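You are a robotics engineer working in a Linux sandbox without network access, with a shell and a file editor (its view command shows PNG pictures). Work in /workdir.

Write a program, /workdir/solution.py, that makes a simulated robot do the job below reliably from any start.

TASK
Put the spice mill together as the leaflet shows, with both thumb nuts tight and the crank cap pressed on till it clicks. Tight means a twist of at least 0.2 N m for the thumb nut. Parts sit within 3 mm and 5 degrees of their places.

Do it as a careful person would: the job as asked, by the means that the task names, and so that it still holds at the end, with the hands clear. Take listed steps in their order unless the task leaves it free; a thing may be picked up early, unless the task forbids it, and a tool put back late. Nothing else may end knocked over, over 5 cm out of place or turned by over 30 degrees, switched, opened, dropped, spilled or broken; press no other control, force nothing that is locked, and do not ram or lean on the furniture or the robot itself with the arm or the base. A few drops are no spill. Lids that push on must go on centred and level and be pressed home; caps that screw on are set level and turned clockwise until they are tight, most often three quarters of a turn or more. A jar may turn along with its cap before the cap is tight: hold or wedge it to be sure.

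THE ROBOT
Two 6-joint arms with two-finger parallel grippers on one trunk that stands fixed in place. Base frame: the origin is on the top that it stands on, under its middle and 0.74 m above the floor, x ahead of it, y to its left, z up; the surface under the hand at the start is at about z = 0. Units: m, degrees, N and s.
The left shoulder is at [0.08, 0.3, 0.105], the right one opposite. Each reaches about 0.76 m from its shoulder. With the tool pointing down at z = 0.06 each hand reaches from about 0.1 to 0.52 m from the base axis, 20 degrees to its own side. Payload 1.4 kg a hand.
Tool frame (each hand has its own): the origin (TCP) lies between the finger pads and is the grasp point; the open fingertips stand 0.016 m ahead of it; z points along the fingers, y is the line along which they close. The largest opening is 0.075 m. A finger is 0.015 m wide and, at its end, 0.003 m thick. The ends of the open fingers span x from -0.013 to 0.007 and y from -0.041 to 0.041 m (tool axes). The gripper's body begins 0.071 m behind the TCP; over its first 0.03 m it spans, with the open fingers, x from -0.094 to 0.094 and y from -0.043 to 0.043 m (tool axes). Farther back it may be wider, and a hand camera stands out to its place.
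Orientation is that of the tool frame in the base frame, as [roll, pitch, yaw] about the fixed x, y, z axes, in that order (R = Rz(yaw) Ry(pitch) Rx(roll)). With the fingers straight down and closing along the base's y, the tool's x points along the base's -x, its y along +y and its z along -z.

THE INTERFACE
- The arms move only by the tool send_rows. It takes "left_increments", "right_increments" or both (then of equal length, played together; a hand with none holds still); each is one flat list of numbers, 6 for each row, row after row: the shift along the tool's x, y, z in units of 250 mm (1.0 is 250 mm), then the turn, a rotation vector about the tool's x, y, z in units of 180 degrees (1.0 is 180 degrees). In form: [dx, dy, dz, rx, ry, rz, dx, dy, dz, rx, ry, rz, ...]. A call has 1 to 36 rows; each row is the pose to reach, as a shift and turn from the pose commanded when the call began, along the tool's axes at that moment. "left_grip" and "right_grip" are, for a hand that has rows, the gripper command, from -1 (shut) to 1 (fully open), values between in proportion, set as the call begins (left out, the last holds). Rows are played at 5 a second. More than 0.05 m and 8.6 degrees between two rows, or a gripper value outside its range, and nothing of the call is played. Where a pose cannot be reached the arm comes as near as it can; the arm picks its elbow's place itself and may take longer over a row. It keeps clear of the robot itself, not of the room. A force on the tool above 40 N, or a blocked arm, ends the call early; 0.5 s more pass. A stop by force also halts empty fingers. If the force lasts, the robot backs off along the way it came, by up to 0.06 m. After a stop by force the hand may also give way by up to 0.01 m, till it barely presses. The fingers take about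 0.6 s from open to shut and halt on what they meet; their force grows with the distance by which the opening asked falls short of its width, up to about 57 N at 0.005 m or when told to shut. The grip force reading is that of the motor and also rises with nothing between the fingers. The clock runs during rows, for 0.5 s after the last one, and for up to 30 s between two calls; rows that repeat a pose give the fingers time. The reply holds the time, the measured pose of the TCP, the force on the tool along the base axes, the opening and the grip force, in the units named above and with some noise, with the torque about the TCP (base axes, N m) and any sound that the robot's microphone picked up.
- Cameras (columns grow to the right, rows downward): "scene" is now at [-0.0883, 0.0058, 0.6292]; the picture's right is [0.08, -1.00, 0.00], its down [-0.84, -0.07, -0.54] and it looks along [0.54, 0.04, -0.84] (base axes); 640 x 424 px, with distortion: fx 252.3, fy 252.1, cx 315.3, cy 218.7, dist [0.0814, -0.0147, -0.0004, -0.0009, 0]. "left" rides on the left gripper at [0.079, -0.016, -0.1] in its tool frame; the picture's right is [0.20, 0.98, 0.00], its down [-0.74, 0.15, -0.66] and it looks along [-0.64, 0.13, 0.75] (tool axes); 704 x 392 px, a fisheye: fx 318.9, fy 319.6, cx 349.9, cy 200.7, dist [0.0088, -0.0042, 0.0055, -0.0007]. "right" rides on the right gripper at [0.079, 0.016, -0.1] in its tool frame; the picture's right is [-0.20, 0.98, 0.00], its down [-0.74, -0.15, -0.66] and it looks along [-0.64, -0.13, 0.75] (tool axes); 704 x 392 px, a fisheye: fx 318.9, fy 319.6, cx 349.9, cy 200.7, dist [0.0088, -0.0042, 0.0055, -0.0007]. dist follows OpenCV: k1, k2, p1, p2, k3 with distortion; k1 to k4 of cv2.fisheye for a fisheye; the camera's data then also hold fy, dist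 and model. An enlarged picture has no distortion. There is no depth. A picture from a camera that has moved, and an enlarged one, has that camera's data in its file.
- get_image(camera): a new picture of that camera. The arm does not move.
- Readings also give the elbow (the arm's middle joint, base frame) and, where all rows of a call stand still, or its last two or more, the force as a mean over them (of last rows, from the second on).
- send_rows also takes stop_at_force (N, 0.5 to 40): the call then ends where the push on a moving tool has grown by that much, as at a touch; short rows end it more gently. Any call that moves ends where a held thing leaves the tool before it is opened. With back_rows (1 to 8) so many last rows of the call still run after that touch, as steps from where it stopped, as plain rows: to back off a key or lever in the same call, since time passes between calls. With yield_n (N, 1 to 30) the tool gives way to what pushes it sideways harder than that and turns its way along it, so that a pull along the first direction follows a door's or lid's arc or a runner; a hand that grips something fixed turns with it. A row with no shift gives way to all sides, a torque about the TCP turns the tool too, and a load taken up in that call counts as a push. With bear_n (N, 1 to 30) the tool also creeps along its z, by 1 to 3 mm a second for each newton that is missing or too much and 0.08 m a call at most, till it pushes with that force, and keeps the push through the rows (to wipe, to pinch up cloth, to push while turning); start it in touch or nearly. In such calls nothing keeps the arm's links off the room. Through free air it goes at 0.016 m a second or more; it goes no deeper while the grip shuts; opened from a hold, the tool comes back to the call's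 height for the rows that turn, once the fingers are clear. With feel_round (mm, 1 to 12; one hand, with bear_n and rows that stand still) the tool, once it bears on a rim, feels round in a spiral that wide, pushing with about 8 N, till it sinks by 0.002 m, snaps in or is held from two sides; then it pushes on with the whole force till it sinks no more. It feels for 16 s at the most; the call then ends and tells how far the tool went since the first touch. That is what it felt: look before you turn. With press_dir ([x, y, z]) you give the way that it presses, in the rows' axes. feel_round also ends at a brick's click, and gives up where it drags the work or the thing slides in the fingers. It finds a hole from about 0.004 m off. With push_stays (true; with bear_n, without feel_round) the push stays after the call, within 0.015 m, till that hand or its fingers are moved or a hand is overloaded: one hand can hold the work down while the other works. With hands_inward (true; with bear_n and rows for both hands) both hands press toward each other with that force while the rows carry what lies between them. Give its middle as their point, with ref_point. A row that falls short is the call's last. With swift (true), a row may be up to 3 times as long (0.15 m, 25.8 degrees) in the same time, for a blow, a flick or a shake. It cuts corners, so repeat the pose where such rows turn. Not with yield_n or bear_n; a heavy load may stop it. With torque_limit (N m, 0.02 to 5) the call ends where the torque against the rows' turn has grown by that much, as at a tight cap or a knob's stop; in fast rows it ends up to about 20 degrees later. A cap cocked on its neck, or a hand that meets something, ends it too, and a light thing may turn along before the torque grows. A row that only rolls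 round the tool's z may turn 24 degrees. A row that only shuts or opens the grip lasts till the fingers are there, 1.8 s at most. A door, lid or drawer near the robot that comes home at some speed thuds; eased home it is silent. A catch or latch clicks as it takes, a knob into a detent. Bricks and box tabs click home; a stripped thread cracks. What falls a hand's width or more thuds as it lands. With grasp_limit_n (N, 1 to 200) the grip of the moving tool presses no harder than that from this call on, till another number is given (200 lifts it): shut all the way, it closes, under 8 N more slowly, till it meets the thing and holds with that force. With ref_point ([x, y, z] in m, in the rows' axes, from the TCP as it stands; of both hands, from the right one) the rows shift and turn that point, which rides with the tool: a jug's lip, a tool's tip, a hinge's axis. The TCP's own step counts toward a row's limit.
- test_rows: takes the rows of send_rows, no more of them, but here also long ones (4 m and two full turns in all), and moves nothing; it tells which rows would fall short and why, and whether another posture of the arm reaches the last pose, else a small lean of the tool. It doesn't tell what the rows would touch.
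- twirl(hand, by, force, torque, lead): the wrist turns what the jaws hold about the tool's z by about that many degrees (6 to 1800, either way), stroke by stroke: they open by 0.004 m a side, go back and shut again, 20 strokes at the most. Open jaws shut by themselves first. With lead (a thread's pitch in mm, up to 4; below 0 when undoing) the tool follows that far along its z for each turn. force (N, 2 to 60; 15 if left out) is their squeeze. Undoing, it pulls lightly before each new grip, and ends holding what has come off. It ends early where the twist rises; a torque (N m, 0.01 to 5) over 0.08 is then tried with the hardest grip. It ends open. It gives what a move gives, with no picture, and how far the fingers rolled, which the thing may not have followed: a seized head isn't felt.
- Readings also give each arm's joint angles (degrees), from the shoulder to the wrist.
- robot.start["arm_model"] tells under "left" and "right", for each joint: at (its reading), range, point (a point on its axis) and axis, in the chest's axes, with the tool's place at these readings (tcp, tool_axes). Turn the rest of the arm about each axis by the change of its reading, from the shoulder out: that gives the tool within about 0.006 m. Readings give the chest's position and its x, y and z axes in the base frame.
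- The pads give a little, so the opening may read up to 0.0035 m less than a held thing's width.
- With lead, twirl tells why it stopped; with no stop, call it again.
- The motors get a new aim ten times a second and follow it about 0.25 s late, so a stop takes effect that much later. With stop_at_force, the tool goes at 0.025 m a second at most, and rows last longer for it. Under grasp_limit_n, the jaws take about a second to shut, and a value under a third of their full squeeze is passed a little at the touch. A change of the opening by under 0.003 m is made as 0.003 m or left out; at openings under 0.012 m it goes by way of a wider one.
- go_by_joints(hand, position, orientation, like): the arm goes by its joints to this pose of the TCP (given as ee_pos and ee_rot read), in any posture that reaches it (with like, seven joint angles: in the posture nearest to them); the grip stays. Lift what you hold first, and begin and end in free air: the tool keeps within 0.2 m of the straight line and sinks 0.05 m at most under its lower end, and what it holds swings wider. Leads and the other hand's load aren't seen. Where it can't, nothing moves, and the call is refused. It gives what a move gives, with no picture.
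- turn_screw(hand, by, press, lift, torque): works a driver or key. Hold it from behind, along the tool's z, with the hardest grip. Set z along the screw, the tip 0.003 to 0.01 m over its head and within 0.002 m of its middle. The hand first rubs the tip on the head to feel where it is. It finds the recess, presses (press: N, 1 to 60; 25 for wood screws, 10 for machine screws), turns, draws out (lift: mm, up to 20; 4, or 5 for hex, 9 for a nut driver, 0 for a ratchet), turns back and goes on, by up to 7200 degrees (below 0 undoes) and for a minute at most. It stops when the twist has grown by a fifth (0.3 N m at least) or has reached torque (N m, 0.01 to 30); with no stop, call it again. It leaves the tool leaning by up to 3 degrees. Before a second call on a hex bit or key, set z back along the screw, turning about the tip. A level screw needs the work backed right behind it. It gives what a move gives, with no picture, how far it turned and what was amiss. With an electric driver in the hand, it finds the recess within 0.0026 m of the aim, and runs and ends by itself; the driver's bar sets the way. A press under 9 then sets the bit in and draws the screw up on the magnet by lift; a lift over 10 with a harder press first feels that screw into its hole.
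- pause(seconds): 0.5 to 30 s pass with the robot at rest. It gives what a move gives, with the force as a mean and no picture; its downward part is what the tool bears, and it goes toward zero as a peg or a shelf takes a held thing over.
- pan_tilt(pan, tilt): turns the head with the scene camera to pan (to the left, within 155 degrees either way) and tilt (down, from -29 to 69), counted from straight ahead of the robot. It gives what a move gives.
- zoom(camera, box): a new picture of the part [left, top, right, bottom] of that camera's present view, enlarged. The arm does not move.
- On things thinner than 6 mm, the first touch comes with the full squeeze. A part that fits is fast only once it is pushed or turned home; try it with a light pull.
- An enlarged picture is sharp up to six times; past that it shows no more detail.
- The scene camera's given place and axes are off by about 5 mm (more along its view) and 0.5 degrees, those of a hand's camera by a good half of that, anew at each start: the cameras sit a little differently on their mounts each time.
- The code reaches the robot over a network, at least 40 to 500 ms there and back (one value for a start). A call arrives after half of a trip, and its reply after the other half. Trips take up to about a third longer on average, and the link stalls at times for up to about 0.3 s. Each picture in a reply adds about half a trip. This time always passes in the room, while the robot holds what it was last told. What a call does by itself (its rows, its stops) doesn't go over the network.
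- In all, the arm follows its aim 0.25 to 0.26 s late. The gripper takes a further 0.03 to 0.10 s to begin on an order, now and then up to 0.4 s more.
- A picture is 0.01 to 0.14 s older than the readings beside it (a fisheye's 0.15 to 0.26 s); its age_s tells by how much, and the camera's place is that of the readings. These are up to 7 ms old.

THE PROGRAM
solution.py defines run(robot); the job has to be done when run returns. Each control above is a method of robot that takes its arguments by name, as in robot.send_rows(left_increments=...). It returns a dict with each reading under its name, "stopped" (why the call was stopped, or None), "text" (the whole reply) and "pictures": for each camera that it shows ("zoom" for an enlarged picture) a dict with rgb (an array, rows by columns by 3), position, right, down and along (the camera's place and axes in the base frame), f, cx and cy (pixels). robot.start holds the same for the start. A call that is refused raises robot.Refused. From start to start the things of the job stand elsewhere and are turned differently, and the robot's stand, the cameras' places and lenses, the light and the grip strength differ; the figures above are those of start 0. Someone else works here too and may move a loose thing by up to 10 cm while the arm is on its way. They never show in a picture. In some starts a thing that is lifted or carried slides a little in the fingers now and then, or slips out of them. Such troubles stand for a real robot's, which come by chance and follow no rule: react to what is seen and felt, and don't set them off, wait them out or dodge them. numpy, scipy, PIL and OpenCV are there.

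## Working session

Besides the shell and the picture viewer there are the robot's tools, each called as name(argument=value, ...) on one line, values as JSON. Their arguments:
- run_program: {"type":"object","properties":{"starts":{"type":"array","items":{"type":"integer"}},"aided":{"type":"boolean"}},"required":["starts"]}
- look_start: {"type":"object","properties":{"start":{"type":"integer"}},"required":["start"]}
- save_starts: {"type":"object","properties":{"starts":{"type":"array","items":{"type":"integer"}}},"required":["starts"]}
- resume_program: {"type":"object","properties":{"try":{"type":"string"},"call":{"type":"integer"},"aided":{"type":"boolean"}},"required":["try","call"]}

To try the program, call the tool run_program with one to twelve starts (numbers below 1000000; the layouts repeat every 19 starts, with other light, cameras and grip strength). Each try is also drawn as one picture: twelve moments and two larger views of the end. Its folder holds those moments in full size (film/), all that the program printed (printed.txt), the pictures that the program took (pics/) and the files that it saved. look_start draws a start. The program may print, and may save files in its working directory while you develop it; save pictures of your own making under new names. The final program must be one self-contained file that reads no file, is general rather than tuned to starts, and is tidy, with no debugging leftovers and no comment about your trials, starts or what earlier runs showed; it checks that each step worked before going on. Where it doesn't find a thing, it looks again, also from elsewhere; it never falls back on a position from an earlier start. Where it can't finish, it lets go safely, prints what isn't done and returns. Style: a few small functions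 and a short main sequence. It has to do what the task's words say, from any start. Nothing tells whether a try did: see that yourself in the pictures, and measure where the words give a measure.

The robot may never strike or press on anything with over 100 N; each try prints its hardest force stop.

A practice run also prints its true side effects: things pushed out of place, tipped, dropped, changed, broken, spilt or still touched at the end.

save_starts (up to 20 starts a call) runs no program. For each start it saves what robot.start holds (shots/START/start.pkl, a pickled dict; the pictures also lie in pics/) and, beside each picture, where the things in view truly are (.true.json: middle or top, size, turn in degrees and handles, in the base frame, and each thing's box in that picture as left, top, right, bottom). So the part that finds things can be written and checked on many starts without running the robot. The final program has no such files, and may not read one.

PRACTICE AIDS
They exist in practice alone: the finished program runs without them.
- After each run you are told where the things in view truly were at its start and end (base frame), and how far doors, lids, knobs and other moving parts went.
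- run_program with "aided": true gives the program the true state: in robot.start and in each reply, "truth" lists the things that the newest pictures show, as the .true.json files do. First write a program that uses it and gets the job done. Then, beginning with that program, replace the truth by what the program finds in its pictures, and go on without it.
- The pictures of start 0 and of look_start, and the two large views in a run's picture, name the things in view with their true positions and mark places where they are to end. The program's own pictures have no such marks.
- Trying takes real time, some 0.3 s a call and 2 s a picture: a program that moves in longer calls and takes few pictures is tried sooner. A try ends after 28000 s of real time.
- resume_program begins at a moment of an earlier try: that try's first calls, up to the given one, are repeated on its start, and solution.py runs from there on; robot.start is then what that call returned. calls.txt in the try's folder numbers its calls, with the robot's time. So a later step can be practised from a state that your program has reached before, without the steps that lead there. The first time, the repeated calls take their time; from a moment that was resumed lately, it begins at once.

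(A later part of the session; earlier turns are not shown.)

```bash
cd /workdir && cat src/d_shape.py src/e_parts.py
```

```text
# ---------------------------------------------------------------- shapes (sizes in mm)

def box(xs, ys, zs):
    return np.array([(x, y, z) for x in xs for y in ys for z in zs]) * MM


def bevelled(xs, ys, zs, bevel):
    return np.vstack([box(*(np.array([xs, ys, zs]) + np.outer(1 - axis, (bevel, -bevel)))) for axis in np.eye(3)])


def lathe(*profile, at=(0, 0), sides=36):
    """Corners of a body of revolution (or a prism with few sides) from (radius, height) pairs."""
    a = np.arange(sides) * 2 * np.pi / sides
    return np.vstack([np.c_[at[0] + r * np.cos(a), at[1] + r * np.sin(a), z + 0 * a] for r, z in profile]) * MM


def rod(radius, low, high, at=(0, 0)):
    return lathe((radius, low), (radius, high), at=at)


def hexagon(flats, low, high):
    return lathe((flats / 3 ** 0.5, low), (flats / 3 ** 0.5, high), sides=6)


def span(planes, points, rays, grow):
    """Where along the rays they enter and leave a convex body, grown by a margin."""
    slope = rays @ planes[:, :3].T
    t = (grow - planes[:, 3] - points @ planes[:, :3].T) / np.where(abs(slope) < 1e-12, 1e-12, slope)
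    return np.where(slope < 0, t, -np.inf).max(1), np.where(slope < 0, np.inf, t).min(1)


def skin(corners, pitch):
    """Points all over a convex body, about a pitch (mm) apart."""
    points = []
    for a, b, c in corners[ConvexHull(corners).simplices]:
        n = int(max(norm(b - a), norm(c - a), norm(c - b)) / MM / pitch) + 1
        points += [a + (b - a) * i / n + (c - a) * j / n for i in range(n + 1) for j in range(n + 1 - i)]
    points = np.array(points)[np.argsort(-norm(points - corners.mean(0), axis=1))]
    return points[np.unique((points / MM / pitch).round(), axis=0, return_index=True)[1]]


class Shape:
    """Convex bodies with convex holes, and sample points along all their edges."""

    def __init__(self, bodies, holes=(), pitch=1.5, creases=True):
        self.pieces, self.corners = bodies, np.vstack(bodies)
        self.middle = (self.corners.min(0) + self.corners.max(0)) / 2
        self.radius = norm(self.corners - self.middle, axis=1).max()
        self.bodies, self.holes, edges = [], [], []
        for k, corners in enumerate([*bodies, *holes]):
            hull, solid = ConvexHull(corners), k < len(bodies)
            (self.bodies if solid else self.holes).append(np.unique(hull.equations.round(7), axis=0))
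            for face, slot in zip(*np.nonzero(hull.neighbors > np.arange(hull.nsimplex)[:, None])):
                n1, n2 = hull.equations[[face, hull.neighbors[face, slot]], :3]
                a, b = corners[np.delete(hull.simplices[face], slot)]
                sharp, count = creases and n1 @ n2 < 0.6, max(1, round(norm(b - a) / MM / pitch))
                if sharp or (solid and n1 @ n2 < 0.99999):
                    edges += [np.r_[a + (b - a) * (i + 0.5) / count, unit(b - a), n1, n2, sharp] for i in range(count)]
        self.edges = np.array(edges)

    def cloud(self):
        return np.vstack([skin(corners, 9) for corners in self.pieces])

    def hides(self, points, eye):
        """Which of the points (in the shape's frame) the shape hides from the eye."""
        rays, start, hidden = eye - points, np.zeros(len(points)), np.zeros(len(points), bool)
        for planes in self.holes:
            enter, leave = span(planes, points, rays, 0.2 * MM)
            start = np.where((enter < 0) & (leave > start), leave, start)
        for planes in self.bodies:
            enter, leave = span(planes, points, rays, -0.1 * MM)
            hidden |= np.maximum(enter, start) < np.minimum(leave, 1)
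        return hidden

    def outline(self, T, eye, others=()):
        """Points and directions (in the shape's frame) of the edges that the eye sees."""
        e, own_eye = self.edges, apply(inv(T), eye)
        rays = own_eye - e[:, :3]
        e = e[(e[:, 12] > 0) | ((rays * e[:, 6:9]).sum(1) * (rays * e[:, 9:12]).sum(1) < 0)]
        e = e[~self.hides(e[:, :3], own_eye)]
        for shape, S in others:
            e = e[~shape.hides(apply(inv(S) @ T, e[:, :3]), apply(inv(S), eye))]
        return e[:, :3], e[:, 3:6]


@functools.cache
def fingers(opening):
    """Both fingers in the tool frame, from cuts given as z, back, front, thickness and the pad's set-back."""
    cuts = [(15.5, -5.6, 6.5, 2.8, 0), (-11.1, -28.9, 6.7, 7.4, 0.7), (-30, -44.9, 7.6, 14.2, 2.5), (-58, -75, 12, 25, 2.5)]
    rings = [np.array([(back, set_back, z), (front, 0, z), (front, thick, z)]) + (0, opening / 2, 0)
             for z, back, front, thick, set_back in cuts]
    return Shape([np.vstack(pair) * (MM, side * MM, MM) for side in (1, -1) for pair in zip(rings, rings[1:])], creases=False)


# ---------------------------------------------------------------- the things on the table

STUDS = [(50.9, -50.9), (-50.9, 50.9)]
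MILL = Shape([box((-67.7, 67.7), (-67.7, 67.7), (9.7, 73.2)), box((-75.6, 75.6), (-75.6, 75.6), (0, 9.7)),
              box((-12.2, 12.2), (-97.5, 97.5), (0, 2)),
              *[lathe((2.9, 73.2), (2.9, 91.4), (2.1, 93), at=at, sides=16) for at in STUDS]],
             [hexagon(45.1, 60.4, 73.2), rod(5.3, 60.39, 60.4), box((-67.7, -67.69), (-35.2, 35.2), (52.9, 67.8)),
              box((-67.7, 20), (-29.5, 29.5), (9.7, 46.3))], pitch=2.5)
DRAWER = Shape([bevelled((3, 93.3), (-28.6, 28.6), (0, 33.3), 1.4), bevelled((-3, 3), (-32.6, 32.6), (0, 39.3), 1.3),
                apply(pose((-3 * MM, 0, 20.3 * MM), y=-90), lathe((4.9, 0), (8.85, 8), (8.85, 16.1), (5.6, 18.1)))],
               [box((6.4, 89.9), (-25.2, 25.2), (2.8, 33.3))], pitch=2)
RING = Shape([hexagon(44.05, 0, 25.3)], [rod(17.7, 25.29, 25.3)])
SPINDLE = Shape([lathe((12.4, 8), (7.2, 31.8)), rod(6, 31.8, 90), hexagon(8, 90, 100.8),
                 lathe((3.3, 100.8), (3.3, 109), (2.3, 110))], pitch=1)
HOPPER = Shape([np.vstack([box((-83, 83), (-11.9, 11.9), (0, 2.9)), box((-5, 5), (-35.4, 35.4), (0, 2.9))]),
                lathe((29.9, 2.9), (33.9, 48.1)), rod(10.55, 47.6, 63.1)],
               [rod(3.9, 0, 2.9, (72.1, 0)), rod(3.9, 0, 2.9, (-72.1, 0)), rod(6.2, 63.09, 63.1)], pitch=2)
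NUT = Shape([lathe((12.75, 4.8), (12.75, 16.3), (12, 17.6)), rod(7, 0, 4.8)], [rod(3.25, 17.59, 17.6)], pitch=1)
CRANK = Shape([rod(9.97, 0, 10.95), box((0, 78.5), (-5.9, 5.9), (0.6, 4.3)),
               lathe((5.8, 4.3), (10.4, 13.7), (10.4, 27.6), (6, 32.7), at=(70, 0))],
              [apply(pose(z=30), hexagon(8.6, 10.94, 10.95))], pitch=1)
CAP = Shape([lathe((8.6, 0), (8.6, 12.6), (7.15, 15.6), (3.8, 17.3), (0.5, 18))], pitch=1)
PALM = Shape([box((-95, 21), (-60, 60), (-100, -71))], pitch=20)
BLOCK = Shape([box((-30, 30), (-30, 30), (0, 16))], pitch=2)
PANELS = [((-200, 200), (14, 285)), ((-200, 0), (14, 106)), ((-100, 100), (106, 285)), ((0, 200), (106, 196)), ((-200, 0), (196, 285))]
LEAFLET = Shape([apply(pose(y=32), box((0, 0.5), (-210, 210), (0, 313)))],
                [apply(pose(y=32), box((-0.01, 0), *panel)) for panel in PANELS], pitch=5)
ROBOT = Shape([box((-50, 50), (-50, 50), (0, 65)), box((-35, 35), (-35, 35), (65, 125)), box((-50, 18), (-20, 20), (125, 300)),
               box((-110, -10), (-25, 25), (300, 600)),
               *[box(xs, (y - half, y + half), (0, z)) for y in (300, -300) for xs, half, z in (((15, 92), 105, 8), ((10, 118), 48, 150))]],
              pitch=50)
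TIP = Shape(SPINDLE.pieces[2:], pitch=0.5)
TOP, WALL = box((-900, 900), (-900, 900), (-99, 0)), box((395, 500), (-900, 900), (0, 900))
HAND, DRAWER_LANE = box((-95, 96), (-50, 50), (-260, 16)), box((-222, -75), (-64, 64), (0, 50))


@dataclasses.dataclass(eq=False)
class Thing:
    """Something on the table, with its pose. The other fields tell how a part is handled (mm, degrees)."""
    name: str
    shape: Shape
    turns: int = 1                # in how many turned positions it is the same
    warm: bool = True             # of wood or brass
    seat: np.ndarray = None       # its place in the mill's frame
    entry: tuple = (0, 0, 0)      # from the seat to where it is clear of the mill
    width: float = 0              # between the fingers
    tips: float = 0               # how low on it the fingertips reach
    headings: tuple = ALL_ROUND   # of the hand on it
    swing: int = 0                # how far the hand must be free to turn to either side at the seat
    T: np.ndarray = None
    fitted: bool = False


def new_parts():
    def seat(x, y, z, turn=0):
        return pose(np.array([x, y, z]) * MM, z=turn)
    return [Thing("drawer", DRAWER, 1, True, seat(-105.7, 0, 9.7), (-65, 0, 0), 65, 9, (0, 180)),
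            Thing("ring burr", RING, 6, False, seat(0, 0, 60.2), (0, 0, 13), 44, 15.5, ALL_ROUND[::4]),
            Thing("spindle", SPINDLE, 24, False, seat(0, 0, 52), (0, 0, 34), 12, 66),
            Thing("hopper", HOPPER, 2, True, seat(0, 0, 73.2, -45), (0, 0, 90), 21, 50),
            *[Thing("thumb nut", NUT, 24, True, seat(*at, 76.1), (0, 0, 18), 26, 4.5) for at in STUDS],
            Thing("crank", CRANK, 1, False, seat(0, 0, 142.3, -90), (0, 0, 20), 20, 2, (0, 15, 165, 180, 195, 345), 30),
            Thing("crank cap", CAP, 24, True, seat(0, 0, 153.4), (0, 0, 9), 17, 2)]


class Room:
    """What a hand must keep clear of, as boxes round convex pieces that are given with their poses."""

    def __init__(self, pieces):
        self.frames = np.array([inv(T @ pose((c.min(0) + c.max(0)) / 2))[:3] for T, c in pieces], np.float32)
        self.halves = np.array([np.ptp(c, axis=0) / 2 for _, c in pieces], np.float32)

    def gap(self, T, points):
        """The least distance (mm) from the boxes to points given in the frame T."""
        frames = self.frames @ T.astype(np.float32)
        outside = np.maximum(abs(frames[..., :3] @ points.T.astype(np.float32) + frames[..., 3:]) - self.halves[..., None], 0)
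        return float(np.sqrt((outside ** 2).sum(1).min())) / MM


def solid(thing):
    """The pieces of a thing for a Room; the leaning leaflet as steps."""
    steps = [box((z * 0.62 - 8, 200), (-215, 215), (0, z + 22)) for z in range(0, 265, 22)]
    return [(thing.T, corners) for corners in (steps if thing.shape is LEAFLET else thing.shape.pieces)]


@functools.cache
def hand_cloud(side, opening):
    """Points on the fingers (but for their very tips), the gripper and the camera, in the tool frame."""
    reach, camera = max(opening / 2 + 25, 50), -16 * side
    blocks = [box((-95, 15), (-reach, reach), (-100, -58)), box((-85, 0), (-40, 40), (-200, -100)),
              box((15, 96), (camera - 20, camera + 20), (-130, -82))]
    tips = fingers(opening).cloud
    return np.vstack([tips[tips[:, 2] < 12 * MM] - (0, 0, 4 * MM), *[skin(corners, 15) for corners in blocks]])
```

```bash
cd /workdir && cat src/f_view.py src/fa_survey.py
```

```text
# ---------------------------------------------------------------- seeing

def camera_pose(picture):
    T = pose(picture["position"])
    T[:3, :3] = Rotation.from_matrix(np.array([picture["right"], picture["down"], picture["along"]]).T).as_matrix()
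    return T


class View:
    """A picture with its camera; finds the edges of shapes in it."""

    def __init__(self, picture, T, blinds=()):
        self.data, self.rgb, self.blinds, self.maps = picture, picture["rgb"], list(blinds), {}
        self.T, self.eye, self.f = T, T[:3, 3], picture["f"]
        self.size = np.array(self.rgb.shape[1::-1])
        tone = np.log(cv2.GaussianBlur(self.rgb.astype(np.float32), (0, 0), 1.0) + 20)
        tone += 0.7 * (tone - tone.mean(2, keepdims=True))
        self.slopes = [cv2.Sobel(tone, -1, dx, 1 - dx, scale=1 / 8) for dx in (1, 0)]
        self.faint = max(0.012, 3 * np.median(norm(self.slopes[0][::4, ::4], axis=2)))

    def pixels(self, points):
        c, k = apply(inv(self.T), points), self.data.get("dist")
        flat = c[..., :2] / np.maximum(c[..., 2:], 1e-4)
        r = norm(flat, axis=-1, keepdims=True) + 1e-9
        if self.data.get("model") == "fisheye":
            flat *= np.arctan(r) / r * np.polyval([*k[3::-1], 1], np.arctan(r) ** 2)
        elif k is not None:
            flat *= np.polyval([k[4], k[1], k[0], 1], np.minimum(r, 2) ** 2)
        return flat * [self.f, self.data.get("fy", self.f)] + [self.data["cx"], self.data["cy"]]

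    def inside(self, uv, border=3):
        return ((uv > border) & (uv < self.size - border)).all(-1)

    def box_round(self, point, radius, border=0):
        """A square of the picture that holds a ball, for an enlarged picture."""
        half = np.clip(self.f * radius / norm(point - self.eye), self.size[0] / 12, self.size[1] / 2 - 1)
        u, v = np.clip(self.pixels(point), half + np.array([border, 0]), self.size - half - (border, 0))
        return [int(x) for x in (u - half, v - half, u + half, v + half)]

    def edges(self, shape, T, others=(), most=500):
        """The shape's edge points that show in the picture, their pixels and their normals there."""
        points, along = shape.outline(T, self.eye, [*self.blinds, *others])
        uv = self.pixels(apply(T, points))
        normal = unit(self.pixels(apply(T, points + along * 1e-4)) - uv)[:, ::-1] * (1, -1)
        keep = np.flatnonzero(self.inside(uv))
        keep = keep[np.linspace(0, len(keep), min(most, len(keep)), endpoint=False).astype(int)]
        return points[keep], uv[keep], normal[keep]

    def contrast(self, uv, normal):
        """How steeply the colour changes across edges with these normals at these pixels."""
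        gx, gy = (cv2.remap(g, uv.astype(np.float32), None, cv2.INTER_LINEAR) for g in self.slopes)
        nx, ny = normal[:, 0, None, None], normal[:, 1, None, None]
        return np.maximum(norm(gx * nx + gy * ny, axis=2) - 0.7 * norm(gy * nx - gx * ny, axis=2), 0)

    def match(self, uv, normal, blur):
        """For each edge point, the offset to the likeliest picture edge near it and the trust in that."""
        offsets = np.arange(-int(3 * blur + 2), int(3 * blur + 3))
        line = uv[:, None] + offsets[:, None] * normal[:, None]
        g = sum(self.contrast(line + s * normal[:, None, ::-1] * (1, -1), normal) for s in (-1.5, 0, 1.5)) / 3
        before, g, after = g[:, :-2], g[:, 1:-1], g[:, 2:]
        place = offsets[1:-1] + np.clip(0.5 * (before - after) / (before + after - 2 * g - 1e-9), -0.5, 0.5)
        trust = ((g > before) & (g >= after)) * g ** 2 / (g ** 2 + self.faint ** 2) * np.exp(-0.5 * (place / blur) ** 2)
        rows, best = np.arange(len(uv)), (trust * np.sqrt(g)).argmax(1)
        return place[rows, best], trust[rows, best]

    def windows(self, step, n):
        """Coarse maps of the edges in eight directions, as windows of n cells to each side."""
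        if step not in self.maps:
            across = [norm(self.slopes[0] * math.cos(a) + self.slopes[1] * math.sin(a), axis=2) for a in np.arange(8) * np.pi / 8]
            clean = [cv2.dilate(np.maximum(across[k] - 0.7 * across[k - 4], 0), np.ones((step | 1, step | 1))) for k in range(8)]
            self.maps[step] = np.array([cv2.GaussianBlur((g / (g + 2 * self.faint))[::step, ::step], (0, 0), 0.8) for g in clean])
        padded = np.pad(self.maps[step], ((0, 0), (n, n + 1), (n, n + 1)))
        return np.lib.stride_tricks.sliding_window_view(padded, (2 * n + 1, 2 * n + 1), (1, 2))

    def search(self, shape, poses, reach, others=(), level=False):
        """Slides each pose by up to reach (mm) across the picture to where it fits best; gives them best first."""
        scale = self.f * MM / norm(apply(poses[0], shape.middle) - self.eye)
        step = max(1, int(np.ceil(reach * scale / 24)), int(0.6 * scale))
        n, found = int(reach * scale / step) + 1, []
        windows = self.windows(step, n)
        for T in poses:
            points, uv, normal = self.edges(shape, T, others, most=200)
            bins = np.round(np.arctan2(normal[:, 1], normal[:, 0]) * 8 / np.pi).astype(int) % 8
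            u, v = np.round(uv / step).astype(int).T
            scores = windows[bins, v, u].sum(0) / max(len(uv), 20)
            middle = apply(T, points.mean(0) if len(points) else shape.middle)
            goal = self.pixels(middle) + (np.array(np.unravel_index(scores.argmax(), scores.shape))[::-1] - n) * step
            ways = np.eye(3)[:2] if level else np.linalg.svd([middle - self.eye])[2][1:]
            for _ in range(2):
                here = self.pixels(middle)
                move = np.linalg.lstsq((self.pixels(middle + MM * ways) - here).T / MM, goal - here, rcond=None)[0] @ ways
                middle, T = middle + move, pose(move) @ T
            found.append((scores.max(), T))
        return [T for _, T in sorted(found, key=lambda pair: -pair[0])]

    def fit(self, shape, T, prior, doubt, frame, others=(), slack=2.0):
        """The pose near T that lays the shape's edges on the picture's, and the share of them that agree.

        doubt tells how far the prior pose may be off along (mm) and about (degrees) the axes of the frame."""
        stiffness = 1 / (np.array(doubt) * UNITS + 1e-7)
        first = max(2.0, slack * MM * self.f / norm(apply(T, shape.middle) - self.eye))
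        for blur in np.r_[np.geomspace(first, 1.5, 6), 1.5, 1.5]:
            points, uv, normal = self.edges(shape, T, others)
            if len(points) < 12:
                return T, 0.0
            offset, trust = self.match(uv, normal, blur)
            local = apply(inv(frame) @ T, points)
            rates = np.array([((self.pixels(apply(frame @ twist(d * 1e-5), local)) - uv) * normal).sum(1) for d in np.eye(6)]).T / 1e-5
            step, drift = np.zeros(6), untwist(inv(frame) @ T @ inv(prior) @ frame)
            for _ in range(4):
                weight = np.sqrt(trust / (1 + (2 * (offset - rates @ step) / blur) ** 2) * min(1, 60 / len(uv))) / (0.5 * blur)
                step = np.linalg.lstsq(np.vstack([rates * weight[:, None], np.diag(stiffness)]),
                                       np.r_[offset * weight, -drift * stiffness], rcond=None)[0]
            T = frame @ twist(step) @ inv(frame) @ T
        return T, trust.mean()

    def locate(self, shape, prior, doubt, frame=None, others=(), guesses=12, fits=3):
        """Like fit, but from the best of several guesses within the doubt."""
        frame = prior if frame is None else frame
        spread = np.array(doubt) * UNITS
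        poses = [frame @ twist(d * spread) @ inv(frame) @ prior for d in SCATTER[:guesses]]
        reach = 2 * max(doubt[:3]) + 2
        starts = self.search(shape, poses, reach, others, level=doubt[2] == 0)[:fits] + [prior]
        slack = min(3.0, 0.06 * shape.radius / MM + 0.3)
        results = [self.fit(shape, T, prior, doubt, frame, others, slack) for T in starts]
        return max(results, key=lambda result: result[1])


UNITS = np.repeat([MM, np.pi / 180], 3)
SCATTER = np.vstack([np.zeros(6), np.random.default_rng(0).uniform(-1.2, 1.2, (99, 6))])


# ---------------------------------------------------------------- telling things from the table

CELL = 2 * MM
TABLE = np.stack([*np.mgrid[0:360, -310:310] * CELL, np.zeros((360, 620))], -1)


def cover(shape, T, eye, margin=0):
    """The cells of the table that a shape hides from the eye, and a margin of cells round them."""
    mask = np.zeros(TABLE.shape[:2], np.uint8)
    for corners in shape.pieces:
        rays = apply(T, corners) - eye
        cells = (eye - TABLE[0, 0] + rays * eye[2] / np.maximum(-rays[:, 2:], 0.02))[:, 1::-1] / CELL
        cv2.fillConvexPoly(mask, cv2.convexHull(cells.round().astype(np.int32)), 1)
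    return cv2.dilate(mask, np.ones((2 * margin + 1,) * 2)) > 0


def open_table(view, known):
    """The cells of the table that show in the view beside the known shapes."""
    cells = view.inside(view.pixels(TABLE)) & (unit(TABLE - view.eye) @ view.T[:3, 2] > 0.5)
    for shape, T in (*known, *view.blinds):
        cells &= ~cover(shape, T, view.eye, 3)
    return cells


def tints(view, cells):
    """Which of these cells look warm (wood, brass) and which dark (steel) against the bare table."""
    tone = np.log(cv2.remap(view.rgb, view.pixels(TABLE).astype(np.float32), None, cv2.INTER_LINEAR) + 8.0)
    tone -= np.median(tone[cells], axis=0)
    light = np.where(cells, tone.mean(2), 0).astype(np.float32)
    light -= cv2.morphologyEx(light, cv2.MORPH_CLOSE, np.ones((41, 41)))
    return cells & (tone[..., 0] - tone[..., 2] > 0.4), cells & (light < -0.5)


def largest_patch(mask):
    count, labels, stats, _ = cv2.connectedComponentsWithStats(cv2.morphologyEx(mask.astype(np.uint8), cv2.MORPH_OPEN, np.ones((3, 3))))
    return labels == 1 + stats[1:, 4].argmax() if count > 1 and stats[1:, 4].max() >= 16 else None


def best_stand(view, shape, poses, reach, others=(), doubt=(5, 5, 0, 0, 0, 5)):
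    """The pose on the table, within reach (mm) of one of these, in which a shape fits best, and how well it does."""
    starts = view.search(shape, poses, reach, others, level=True)[:5]
    return max((view.fit(shape, T, T, doubt, T @ pose(shape.middle), others) for T in starts), key=lambda found: found[1])


def recognise(view, things, patch, known, cells, warm, dark):
    """Which of the things makes a patch on the table, and its pose."""
    spot, found = TABLE[patch].mean(0), [(0, None, None)]
    for thing in things:
        shape, turns = thing.shape, np.arange(0, 360 / thing.turns, 7.5 if thing.turns < 6 else 15)
        middle = spot + (view.eye - spot) * shape.middle[2] / view.eye[2]
        poses = [pose(middle * (1, 1, 0), z=turn) @ pose(shape.middle * (-1, -1, 0)) for turn in turns]
        if cover(shape, poses[0], view.eye).sum() > 6 * patch.sum():
            continue
        T, share = best_stand(view, shape, poses, 0.6 * shape.radius / MM + 10, known)
        covered = cover(shape, T, view.eye)
        shown, filled = (covered & cells).sum(), (covered & (warm if thing.warm else warm | dark)).sum()
        if DEBUG > 1: print(f'     {thing.name} share {share:.2f} shown {shown / covered.sum():.2f} filled {filled / max(shown, 1):.2f} of patch {(covered & patch).sum() / patch.sum():.2f}')
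        if share > 0.5 and shown > 0.5 * covered.sum() and filled > 0.45 * shown:
            found.append((share ** 3 * (covered & patch).sum() ** 0.5, thing, T))
    return max(found, key=lambda option: option[0])[1:]
```

```bash
cd /workdir && cat src/g_arm.py src/h_plan.py
```

```text
# ---------------------------------------------------------------- an arm

class Arm:
    """An arm with its fingers and camera. Poses and joint angles are the true ones, as far as they are known."""

    def __init__(self, robot, name):
        self.robot, self.name, self.side = robot, name, 1 if name == "left" else -1
        self.usual_offset, self.offset, self.slack, self.motors = np.zeros((4, 6))
        self.part, self.hold, self.resting = None, None, False
        self.lag = np.array([[-0.4, -1.65, -1.15, -1.3, -1.0, -0.95], [0.4, 1.3, 0.9, 1.2, 1.0, 1.0]])
        self.read(robot.start)
        self.sent, self.sure = self.reading, False
        self.mount = self.given_mount = inv(self.reading) @ camera_pose(robot.start["pictures"][name])
        self.lens = View(robot.start["pictures"][name], self.mount)

    def read(self, reply):
        self.reply = reply
        self.reading = pose(reply[self.name + "_ee_pos"], *reply[self.name + "_ee_rot"])
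        self.opening = reply[self.name + "_grip_width"] / MM
        self.force, self.torque = np.array(reply[self.name + "_wrist_force"]), np.array(reply[self.name + "_wrist_torque"])
        motors = np.delete(reply[self.name + "_joint angles"], 2)
        self.slack, self.motors = np.clip(self.slack - (motors - self.motors), -BACKLASH, BACKLASH), motors
        self.stopped = reply.get("stopped") or next((key for key in reply if "out of reach" in key), None)
        if self.stopped:
            self.sent, self.sure = self.reading, False

    @property
    def q(self):
        return inverse(self.side, self.reading) + self.offset + self.slack

    @property
    def T(self):
        return forward(self.side, self.q)

    @property
    def aim(self):
        return inverse(self.side, self.sent) + self.offset

    def jump(self, q):
        """Goes by the robot's own joint move, after which the commanded pose is known for sure."""
        T = forward(self.side, q - self.offset)
        self.sent, self.sure = T, True
        self.read(self.robot.go_by_joints(hand=self.name, position=T[:3, 3].tolist(), like=np.insert(q, 2, 0).tolist(),
                                          orientation=Rotation.from_matrix(T[:3, :3]).as_euler("xyz", degrees=True).tolist()))

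    def play(self, aims, opening=None, **options):
        """Leads the joints through these aims, in rows of up to 40 mm or 8 degrees; tells whether all were played."""
        last, rows = self.aim - self.offset, []
        for aim in np.clip(np.array(aims) - self.offset, LOW + 0.5, HIGH - 0.5):
            fifths = [forward(self.side, q) for q in np.linspace(last, aim, 6)]
            rates = np.array([apart(a, b, (0, 0, 0)) for a, b in zip(fifths, fifths[1:])]) * 5
            count = int(max(norm(rates[:, :3], axis=1).max() / 40, norm(rates[:, 3:], axis=1).max() / 8, abs(aim - last).max() / 9)) + 1
            rows += [forward(self.side, q) for q in np.linspace(last, aim, count + 1)[1:]]
            last = aim
        if opening is not None:
            options[self.name + "_grip"] = float(np.clip(opening / 37.5 - 1, -1, 1))
        for k in range(0, len(rows), 36):
            steps = [untwist(inv(self.sent) @ T) / np.repeat([0.25, np.pi], 3) for T in rows[k:k + 36]]
            self.sent = rows[k:k + 36][-1]
            if DEBUG: before = self.motors
            self.read(self.robot.send_rows(**{self.name + "_increments": np.ravel(steps).tolist()}, **options))
            if DEBUG: laglog(self, before, aims)
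            if self.stopped:
                return False
        return True

    def lead(self, change):
        """How far ahead of the joints to aim so that they make this change against their friction."""
        way = np.clip(change / 0.15, -1, 1)
        return self.lag.mean(0) + way * ((self.lag[1] - self.lag[0]) / 2 + BACKLASH) - (1 - abs(way)) * self.slack

    def travel(self, waypoints, **options):
        """Moves through joint waypoints, pausing at each so that no corner is cut."""
        points = [self.q, *waypoints]
        aims = [b + self.lead(b - a) for a, b in zip(points, points[1:]) if abs(b - a).max() > 0.1 for _ in range(2)]
        if not self.play(aims or [self.aim], **options):
            raise Trouble(f"the {self.name} arm was stopped on its way: {self.stopped}")

    def adapt(self, before, way):
        """Learns by how much the joints that have just moved stay behind their aims."""
        for j in np.flatnonzero((self.motors - before) * way > 0.15):
            row = int(way[j] > 0)
            self.lag[row, j] += 0.4 * (self.aim[j] - self.offset[j] - self.motors[j] - self.lag[row, j])

    def follow(self, poses, **options):
        """Moves the tool through these poses, one a row."""
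        path, before = np.array([inverse(self.side, T) for T in (self.T, *poses)]), self.motors
        leads = self.lead(np.diff(path, axis=0))
        done = self.play([path[0] + 0.7 * leads[0], *(path[1:] + leads), *[path[-1] + leads[-1]] * 2], **options)
        if done and norm(self.T[:3, 3] - poses[-1][:3, 3]) < min(5 * MM, 0.4 * norm((poses[-1] - forward(self.side, path[0]))[:3, 3])):
            self.adapt(before, np.sign(path[-1] - path[-2]) * (abs(path[-1] - path[-2]) > 0.15))
        return done

    def glide(self, T, step=8, **options):
        """Moves the tool along a straight line, by about step mm a row."""
        change = untwist(inv(self.T) @ T)
        count = int(max(norm(change[:3]) / MM, 2 * np.degrees(norm(change[3:]))) / step) + 1
        return self.follow([self.T @ twist(change * (k + 1) / count) for k in range(count)], **options)

    def best_nudge(self, T, point, within):
        """The change of as few joints as will do to bring the tool to a pose."""
        error, rates = apart(self.T, T, point) / within, jacobian(self.side, self.q, point) / np.array(within)[:, None]
        changes = [np.linalg.lstsq(rates * chosen, error, rcond=None)[0] * chosen for chosen in SUBSETS]
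        return min(changes, key=lambda d: ((error - rates @ d) ** 2).sum() + ((rates * (d != 0) * JITTER) ** 2).sum())

    def settle(self, T, point=(0, 0, 0), within=(1, 1, 1, 1, 1, 1), tries=6):
        """Nudges the joints until a point of the tool is at its place within so many mm and degrees."""
        extra = np.zeros(6)
        for _ in range(tries):
            if (abs(apart(self.T, T, point)) < within).all():
                break
            change, before = self.best_nudge(T, point, within), self.motors
            if DEBUG > 1: print('   settle', apart(self.T, T, point), 'want', change, end=' ')
            way = np.sign(change)
            aim = self.q + change + self.lead(way) + way * extra
            self.play([(self.aim + aim) / 2, aim, aim])
            extra = np.where((self.motors - before) * way > 0.15, 0, extra + 0.15 * abs(way))
            self.adapt(before, way)
            if DEBUG > 1: print('got', self.motors - before)

    def press(self, force, point, shake=0.0):
        """Pushes a point of the tool with a force (N), shaking the joints loose by so many degrees if asked."""
        torques = np.degrees(jacobian(self.side, self.q, point)[:3].T * MM) @ force
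        aim = self.q + self.lag.mean(0) + torques / STIFFNESS
        swing = np.sign(shake) * (self.lag[1] - self.lag[0]) / 2 + shake * np.array([0.3, 0, 0, 1, 1, 2])
        shakes = [aim + swing * np.cos(phase + np.array([0, 0, 0, 1.6, 0, 0.8])) * (1, 0, 0, 1, 1, 1) for phase in np.arange(16) * np.pi / 4]
        return self.play([(self.aim + aim) / 2, aim, *(shakes if shake else [aim] * 2), aim])

    def grip(self, opening, **options):
        self.play([self.aim] * 5, opening=opening, **options)

    def cloud(self):
        points = hand_cloud(self.side, int(np.ceil(self.opening / 5)) * 5)
        return np.vstack([points, apply(self.hold, self.part.shape.cloud)]) if self.part else points

    def look(self, at=None, radius=0.0):
        """A picture from the hand; enlarged round a place, if one is given."""
        if at is None:
            picture = self.robot.get_image(camera=self.name)["pictures"][self.name]
        else:
            square = self.lens.box_round(apply(inv(self.T), at), radius, border=90)
            picture = self.robot.zoom(camera=self.name, box=square)["pictures"]["zoom"]
        self.reading = camera_pose(picture) @ inv(self.given_mount)
        return View(picture, self.T @ self.mount, [(fingers(round(self.opening)), self.T), (PALM, self.T)])

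    def wake(self):
        """Lifts the hand out of the scene camera's way and checks its own camera."""
        self.play([[self.q[0], 0, 88, 75, 90, 0]], opening=75)
        self.travel([REST])
        self.jump(REST)
        self.align_camera()
        self.resting = True

    def align_camera(self):
        """Finds the camera's true place on the hand from where it sees the fingertips."""
        view, tips = self.look(self.T[:3, 3], 0.052), fingers(round(self.opening, 1))
        view.blinds = []
        T, share = view.locate(tips, self.T, (3, 3, 3, 0.1, 0.1, 0.4))
        if DEBUG: print('mount', self.name, untwist(inv(self.T) @ T) / UNITS, round(share, 2))
        self.mount = inv(T) @ self.T @ self.mount
        self.lens.T, self.lens.eye = self.mount, self.mount[:3, 3]

    def learn(self, seen, known):
        """Corrects the joint angles from a thing that was seen at one pose and is known to be at another."""
        self.offset = self.offset + inverse(self.side, known @ inv(seen) @ self.T) - self.q


JITTER = np.array([0.1, 0.2, 0.25, 0.18, 0.1, 0.1])
BACKLASH = np.array([0.17, 0, 0, 0, 0.15, 0.12])
SUBSETS = np.array(list(itertools.product((0, 1), repeat=6)))[1:]
STIFFNESS = np.radians([80, 80, 80, 10, 10, 10])
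REST = np.array([5, -25, 75, 60, 90, 0.0])


# ---------------------------------------------------------------- choosing how to take a part

TILTS = (0, 8, 16, 24, 32, 40, 48)


def moved(T, x=0.0, y=0.0, z=0.0):
    """The pose shifted along the base axes (mm)."""
    return pose(np.array([x, y, z]) * MM) @ T


def grip_on(part, heading, tilt):
    """The tool's pose in the part's frame."""
    height = part.tips + 5 * math.cos(math.radians(tilt)) + 7 * math.sin(math.radians(tilt))
    return hand_down((0, 0, height * MM), heading, tilt) @ pose((1.5 * MM, 0, -10.5 * MM))


def gape(part):
    return min(75, part.width + 20)


def joint_room(arm, T):
    """How far (degrees) the joints are from their limits at a tool pose."""
    q = inverse(arm.side, T) - arm.offset
    return min((q - LOW).min(), (HIGH - q).min(), (155 - q[2]) / 2)


def ease(arm, room, poses, opening):
    """How well the tool poses suit the arm: above 0 they can be done, and 10 is ample."""
    joints = min(joint_room(arm, T) for T in poses) - 2
    if joints < 0:
        return joints
    cloud = hand_cloud(arm.side, opening)
    return min(10, 1.5 * joints, min(room.gap(T, cloud) for T in poses) - 3)


def ease_table(arm, room, part, T, entry=None, headings=ALL_ROUND):
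    """The ease of taking the part at T, or of fitting it there from the entry, for each tilt and heading."""
    table = np.full((len(TILTS), len(ALL_ROUND)), -99.0)
    for (i, tilt), heading in itertools.product(enumerate(TILTS), headings):
        j, tool = heading // 15, T @ grip_on(part, heading, tilt)
        if entry is None:
            poses = [tool, moved(tool, z=25), tool @ pose((0, 0, -35 * MM))]
        else:
            poses = [tool, moved(tool, *entry), moved(tool, *np.add(entry, (0, 0, 8)))]
        table[i, j] = ease(arm, room, poses, gape(part) if entry is None else min(75, part.width + 10))
        table[i, j] -= 0.12 * tilt + 0.01 * abs(inverse(arm.side, tool)[5])
    return table


def with_swing(table, degrees):
    """The ease table for a hand that must also be free to turn so far to either side."""
    return np.min([np.roll(table, k, axis=1) for k in range(-degrees // 15, degrees // 15 + 1)], axis=0)


def pair_up(part, taking, leaving, turns):
    """The best (ease, tilt, heading, turn) for a part that may be left turned by any of the turns."""
    options = [(min(a, b) + 0.1 * min(abs(a - b), 10), tilt, heading, turn)
               for i, tilt in enumerate(TILTS) for heading in part.headings for turn in turns
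               for a, b in [(taking[i, heading // 15], leaving[i, (heading + turn) // 15 % 24])]]
    return max(options)


def vantages(arm, room, point):
    """Tool poses, well clear of everything, from which the hand's camera has the point in view."""
    poses = []
    for yaw, tilt, distance in itertools.product(ALL_ROUND[::2], (0, 20, 40), (0.21, 0.29)):
        R = hand_down((0, 0, 0), yaw, tilt)
        T = pose(point - apply(R, arm.lens.eye + distance * unit(np.array([-0.42, 0.1 * arm.side, 0.9])))) @ R
        if joint_room(arm, T) > 6 and room.gap(T, hand_cloud(arm.side, 75)) > 40:
            poses.append(T)
    return poses


def raised(arm, q):
    """The posture q, and others above it that the arm can take."""
    bent = [q - (0, shoulder, elbow, 0, 0, 0) for shoulder, elbow in ((8, 0), (16, 0), (28, 0), (0, 20), (15, 20), (20, 45))]
    upright = [inverse(arm.side, moved(forward(arm.side, q), z=z)) for z in (60, 120)]

    def sound(p):
        wrist = pose(z=arm.side * p[0])[:2, :2] @ ((forward(arm.side, p) @ inv(WRIST_TO_TOOL))[:2, 3] - (0.06, 0.3 * arm.side))
        return wrist[0] > 0.07 and (p - arm.offset > LOW + 3).all() and (p - arm.offset < HIGH - 3).all()
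    return [q] + [p for p in bent + upright if sound(p)]


def route(arm, room, goal):
    """Joint waypoints to the goal that keep clear of the room; the hand rises as far as that takes."""
    cloud, start = arm.cloud(), arm.q
    ends = [min(25, 0.7 * room.gap(forward(arm.side, q), cloud)) for q in (start, goal)]

    @functools.cache
    def margin(a, b):
        path = np.linspace(a, b, int(abs(np.subtract(b, a)).max() / 2.5) + 2)
        needs = np.min([end + 2.5 * abs(path - q).max(1) for end, q in zip(ends, (start, goal))], axis=0).clip(0, 25)
        return min(room.gap(forward(arm.side, q), cloud) - need for q, need in zip(path, needs))
    ways = [np.array([start, up, over, goal]) for up in raised(arm, start) for over in raised(arm, goal)]
    ways.sort(key=lambda way: abs(np.diff(way, axis=0)).max(1).sum() + abs(way[1] - start).max() + abs(way[2] - goal).max())
    best = (-np.inf, None)
    for way in ways:
        legs = list(map(tuple, way))
        least = min(margin(*legs[:2]), margin(*legs[2:]))
        least = min(least, margin(*legs[1:3])) if least > best[0] else least
        if least > best[0]:
            best = least, way[1:]
        if least >= 0:
            break
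    if DEBUG and best[0] < 0: print('route margin', best[0])
    return best[1]
```

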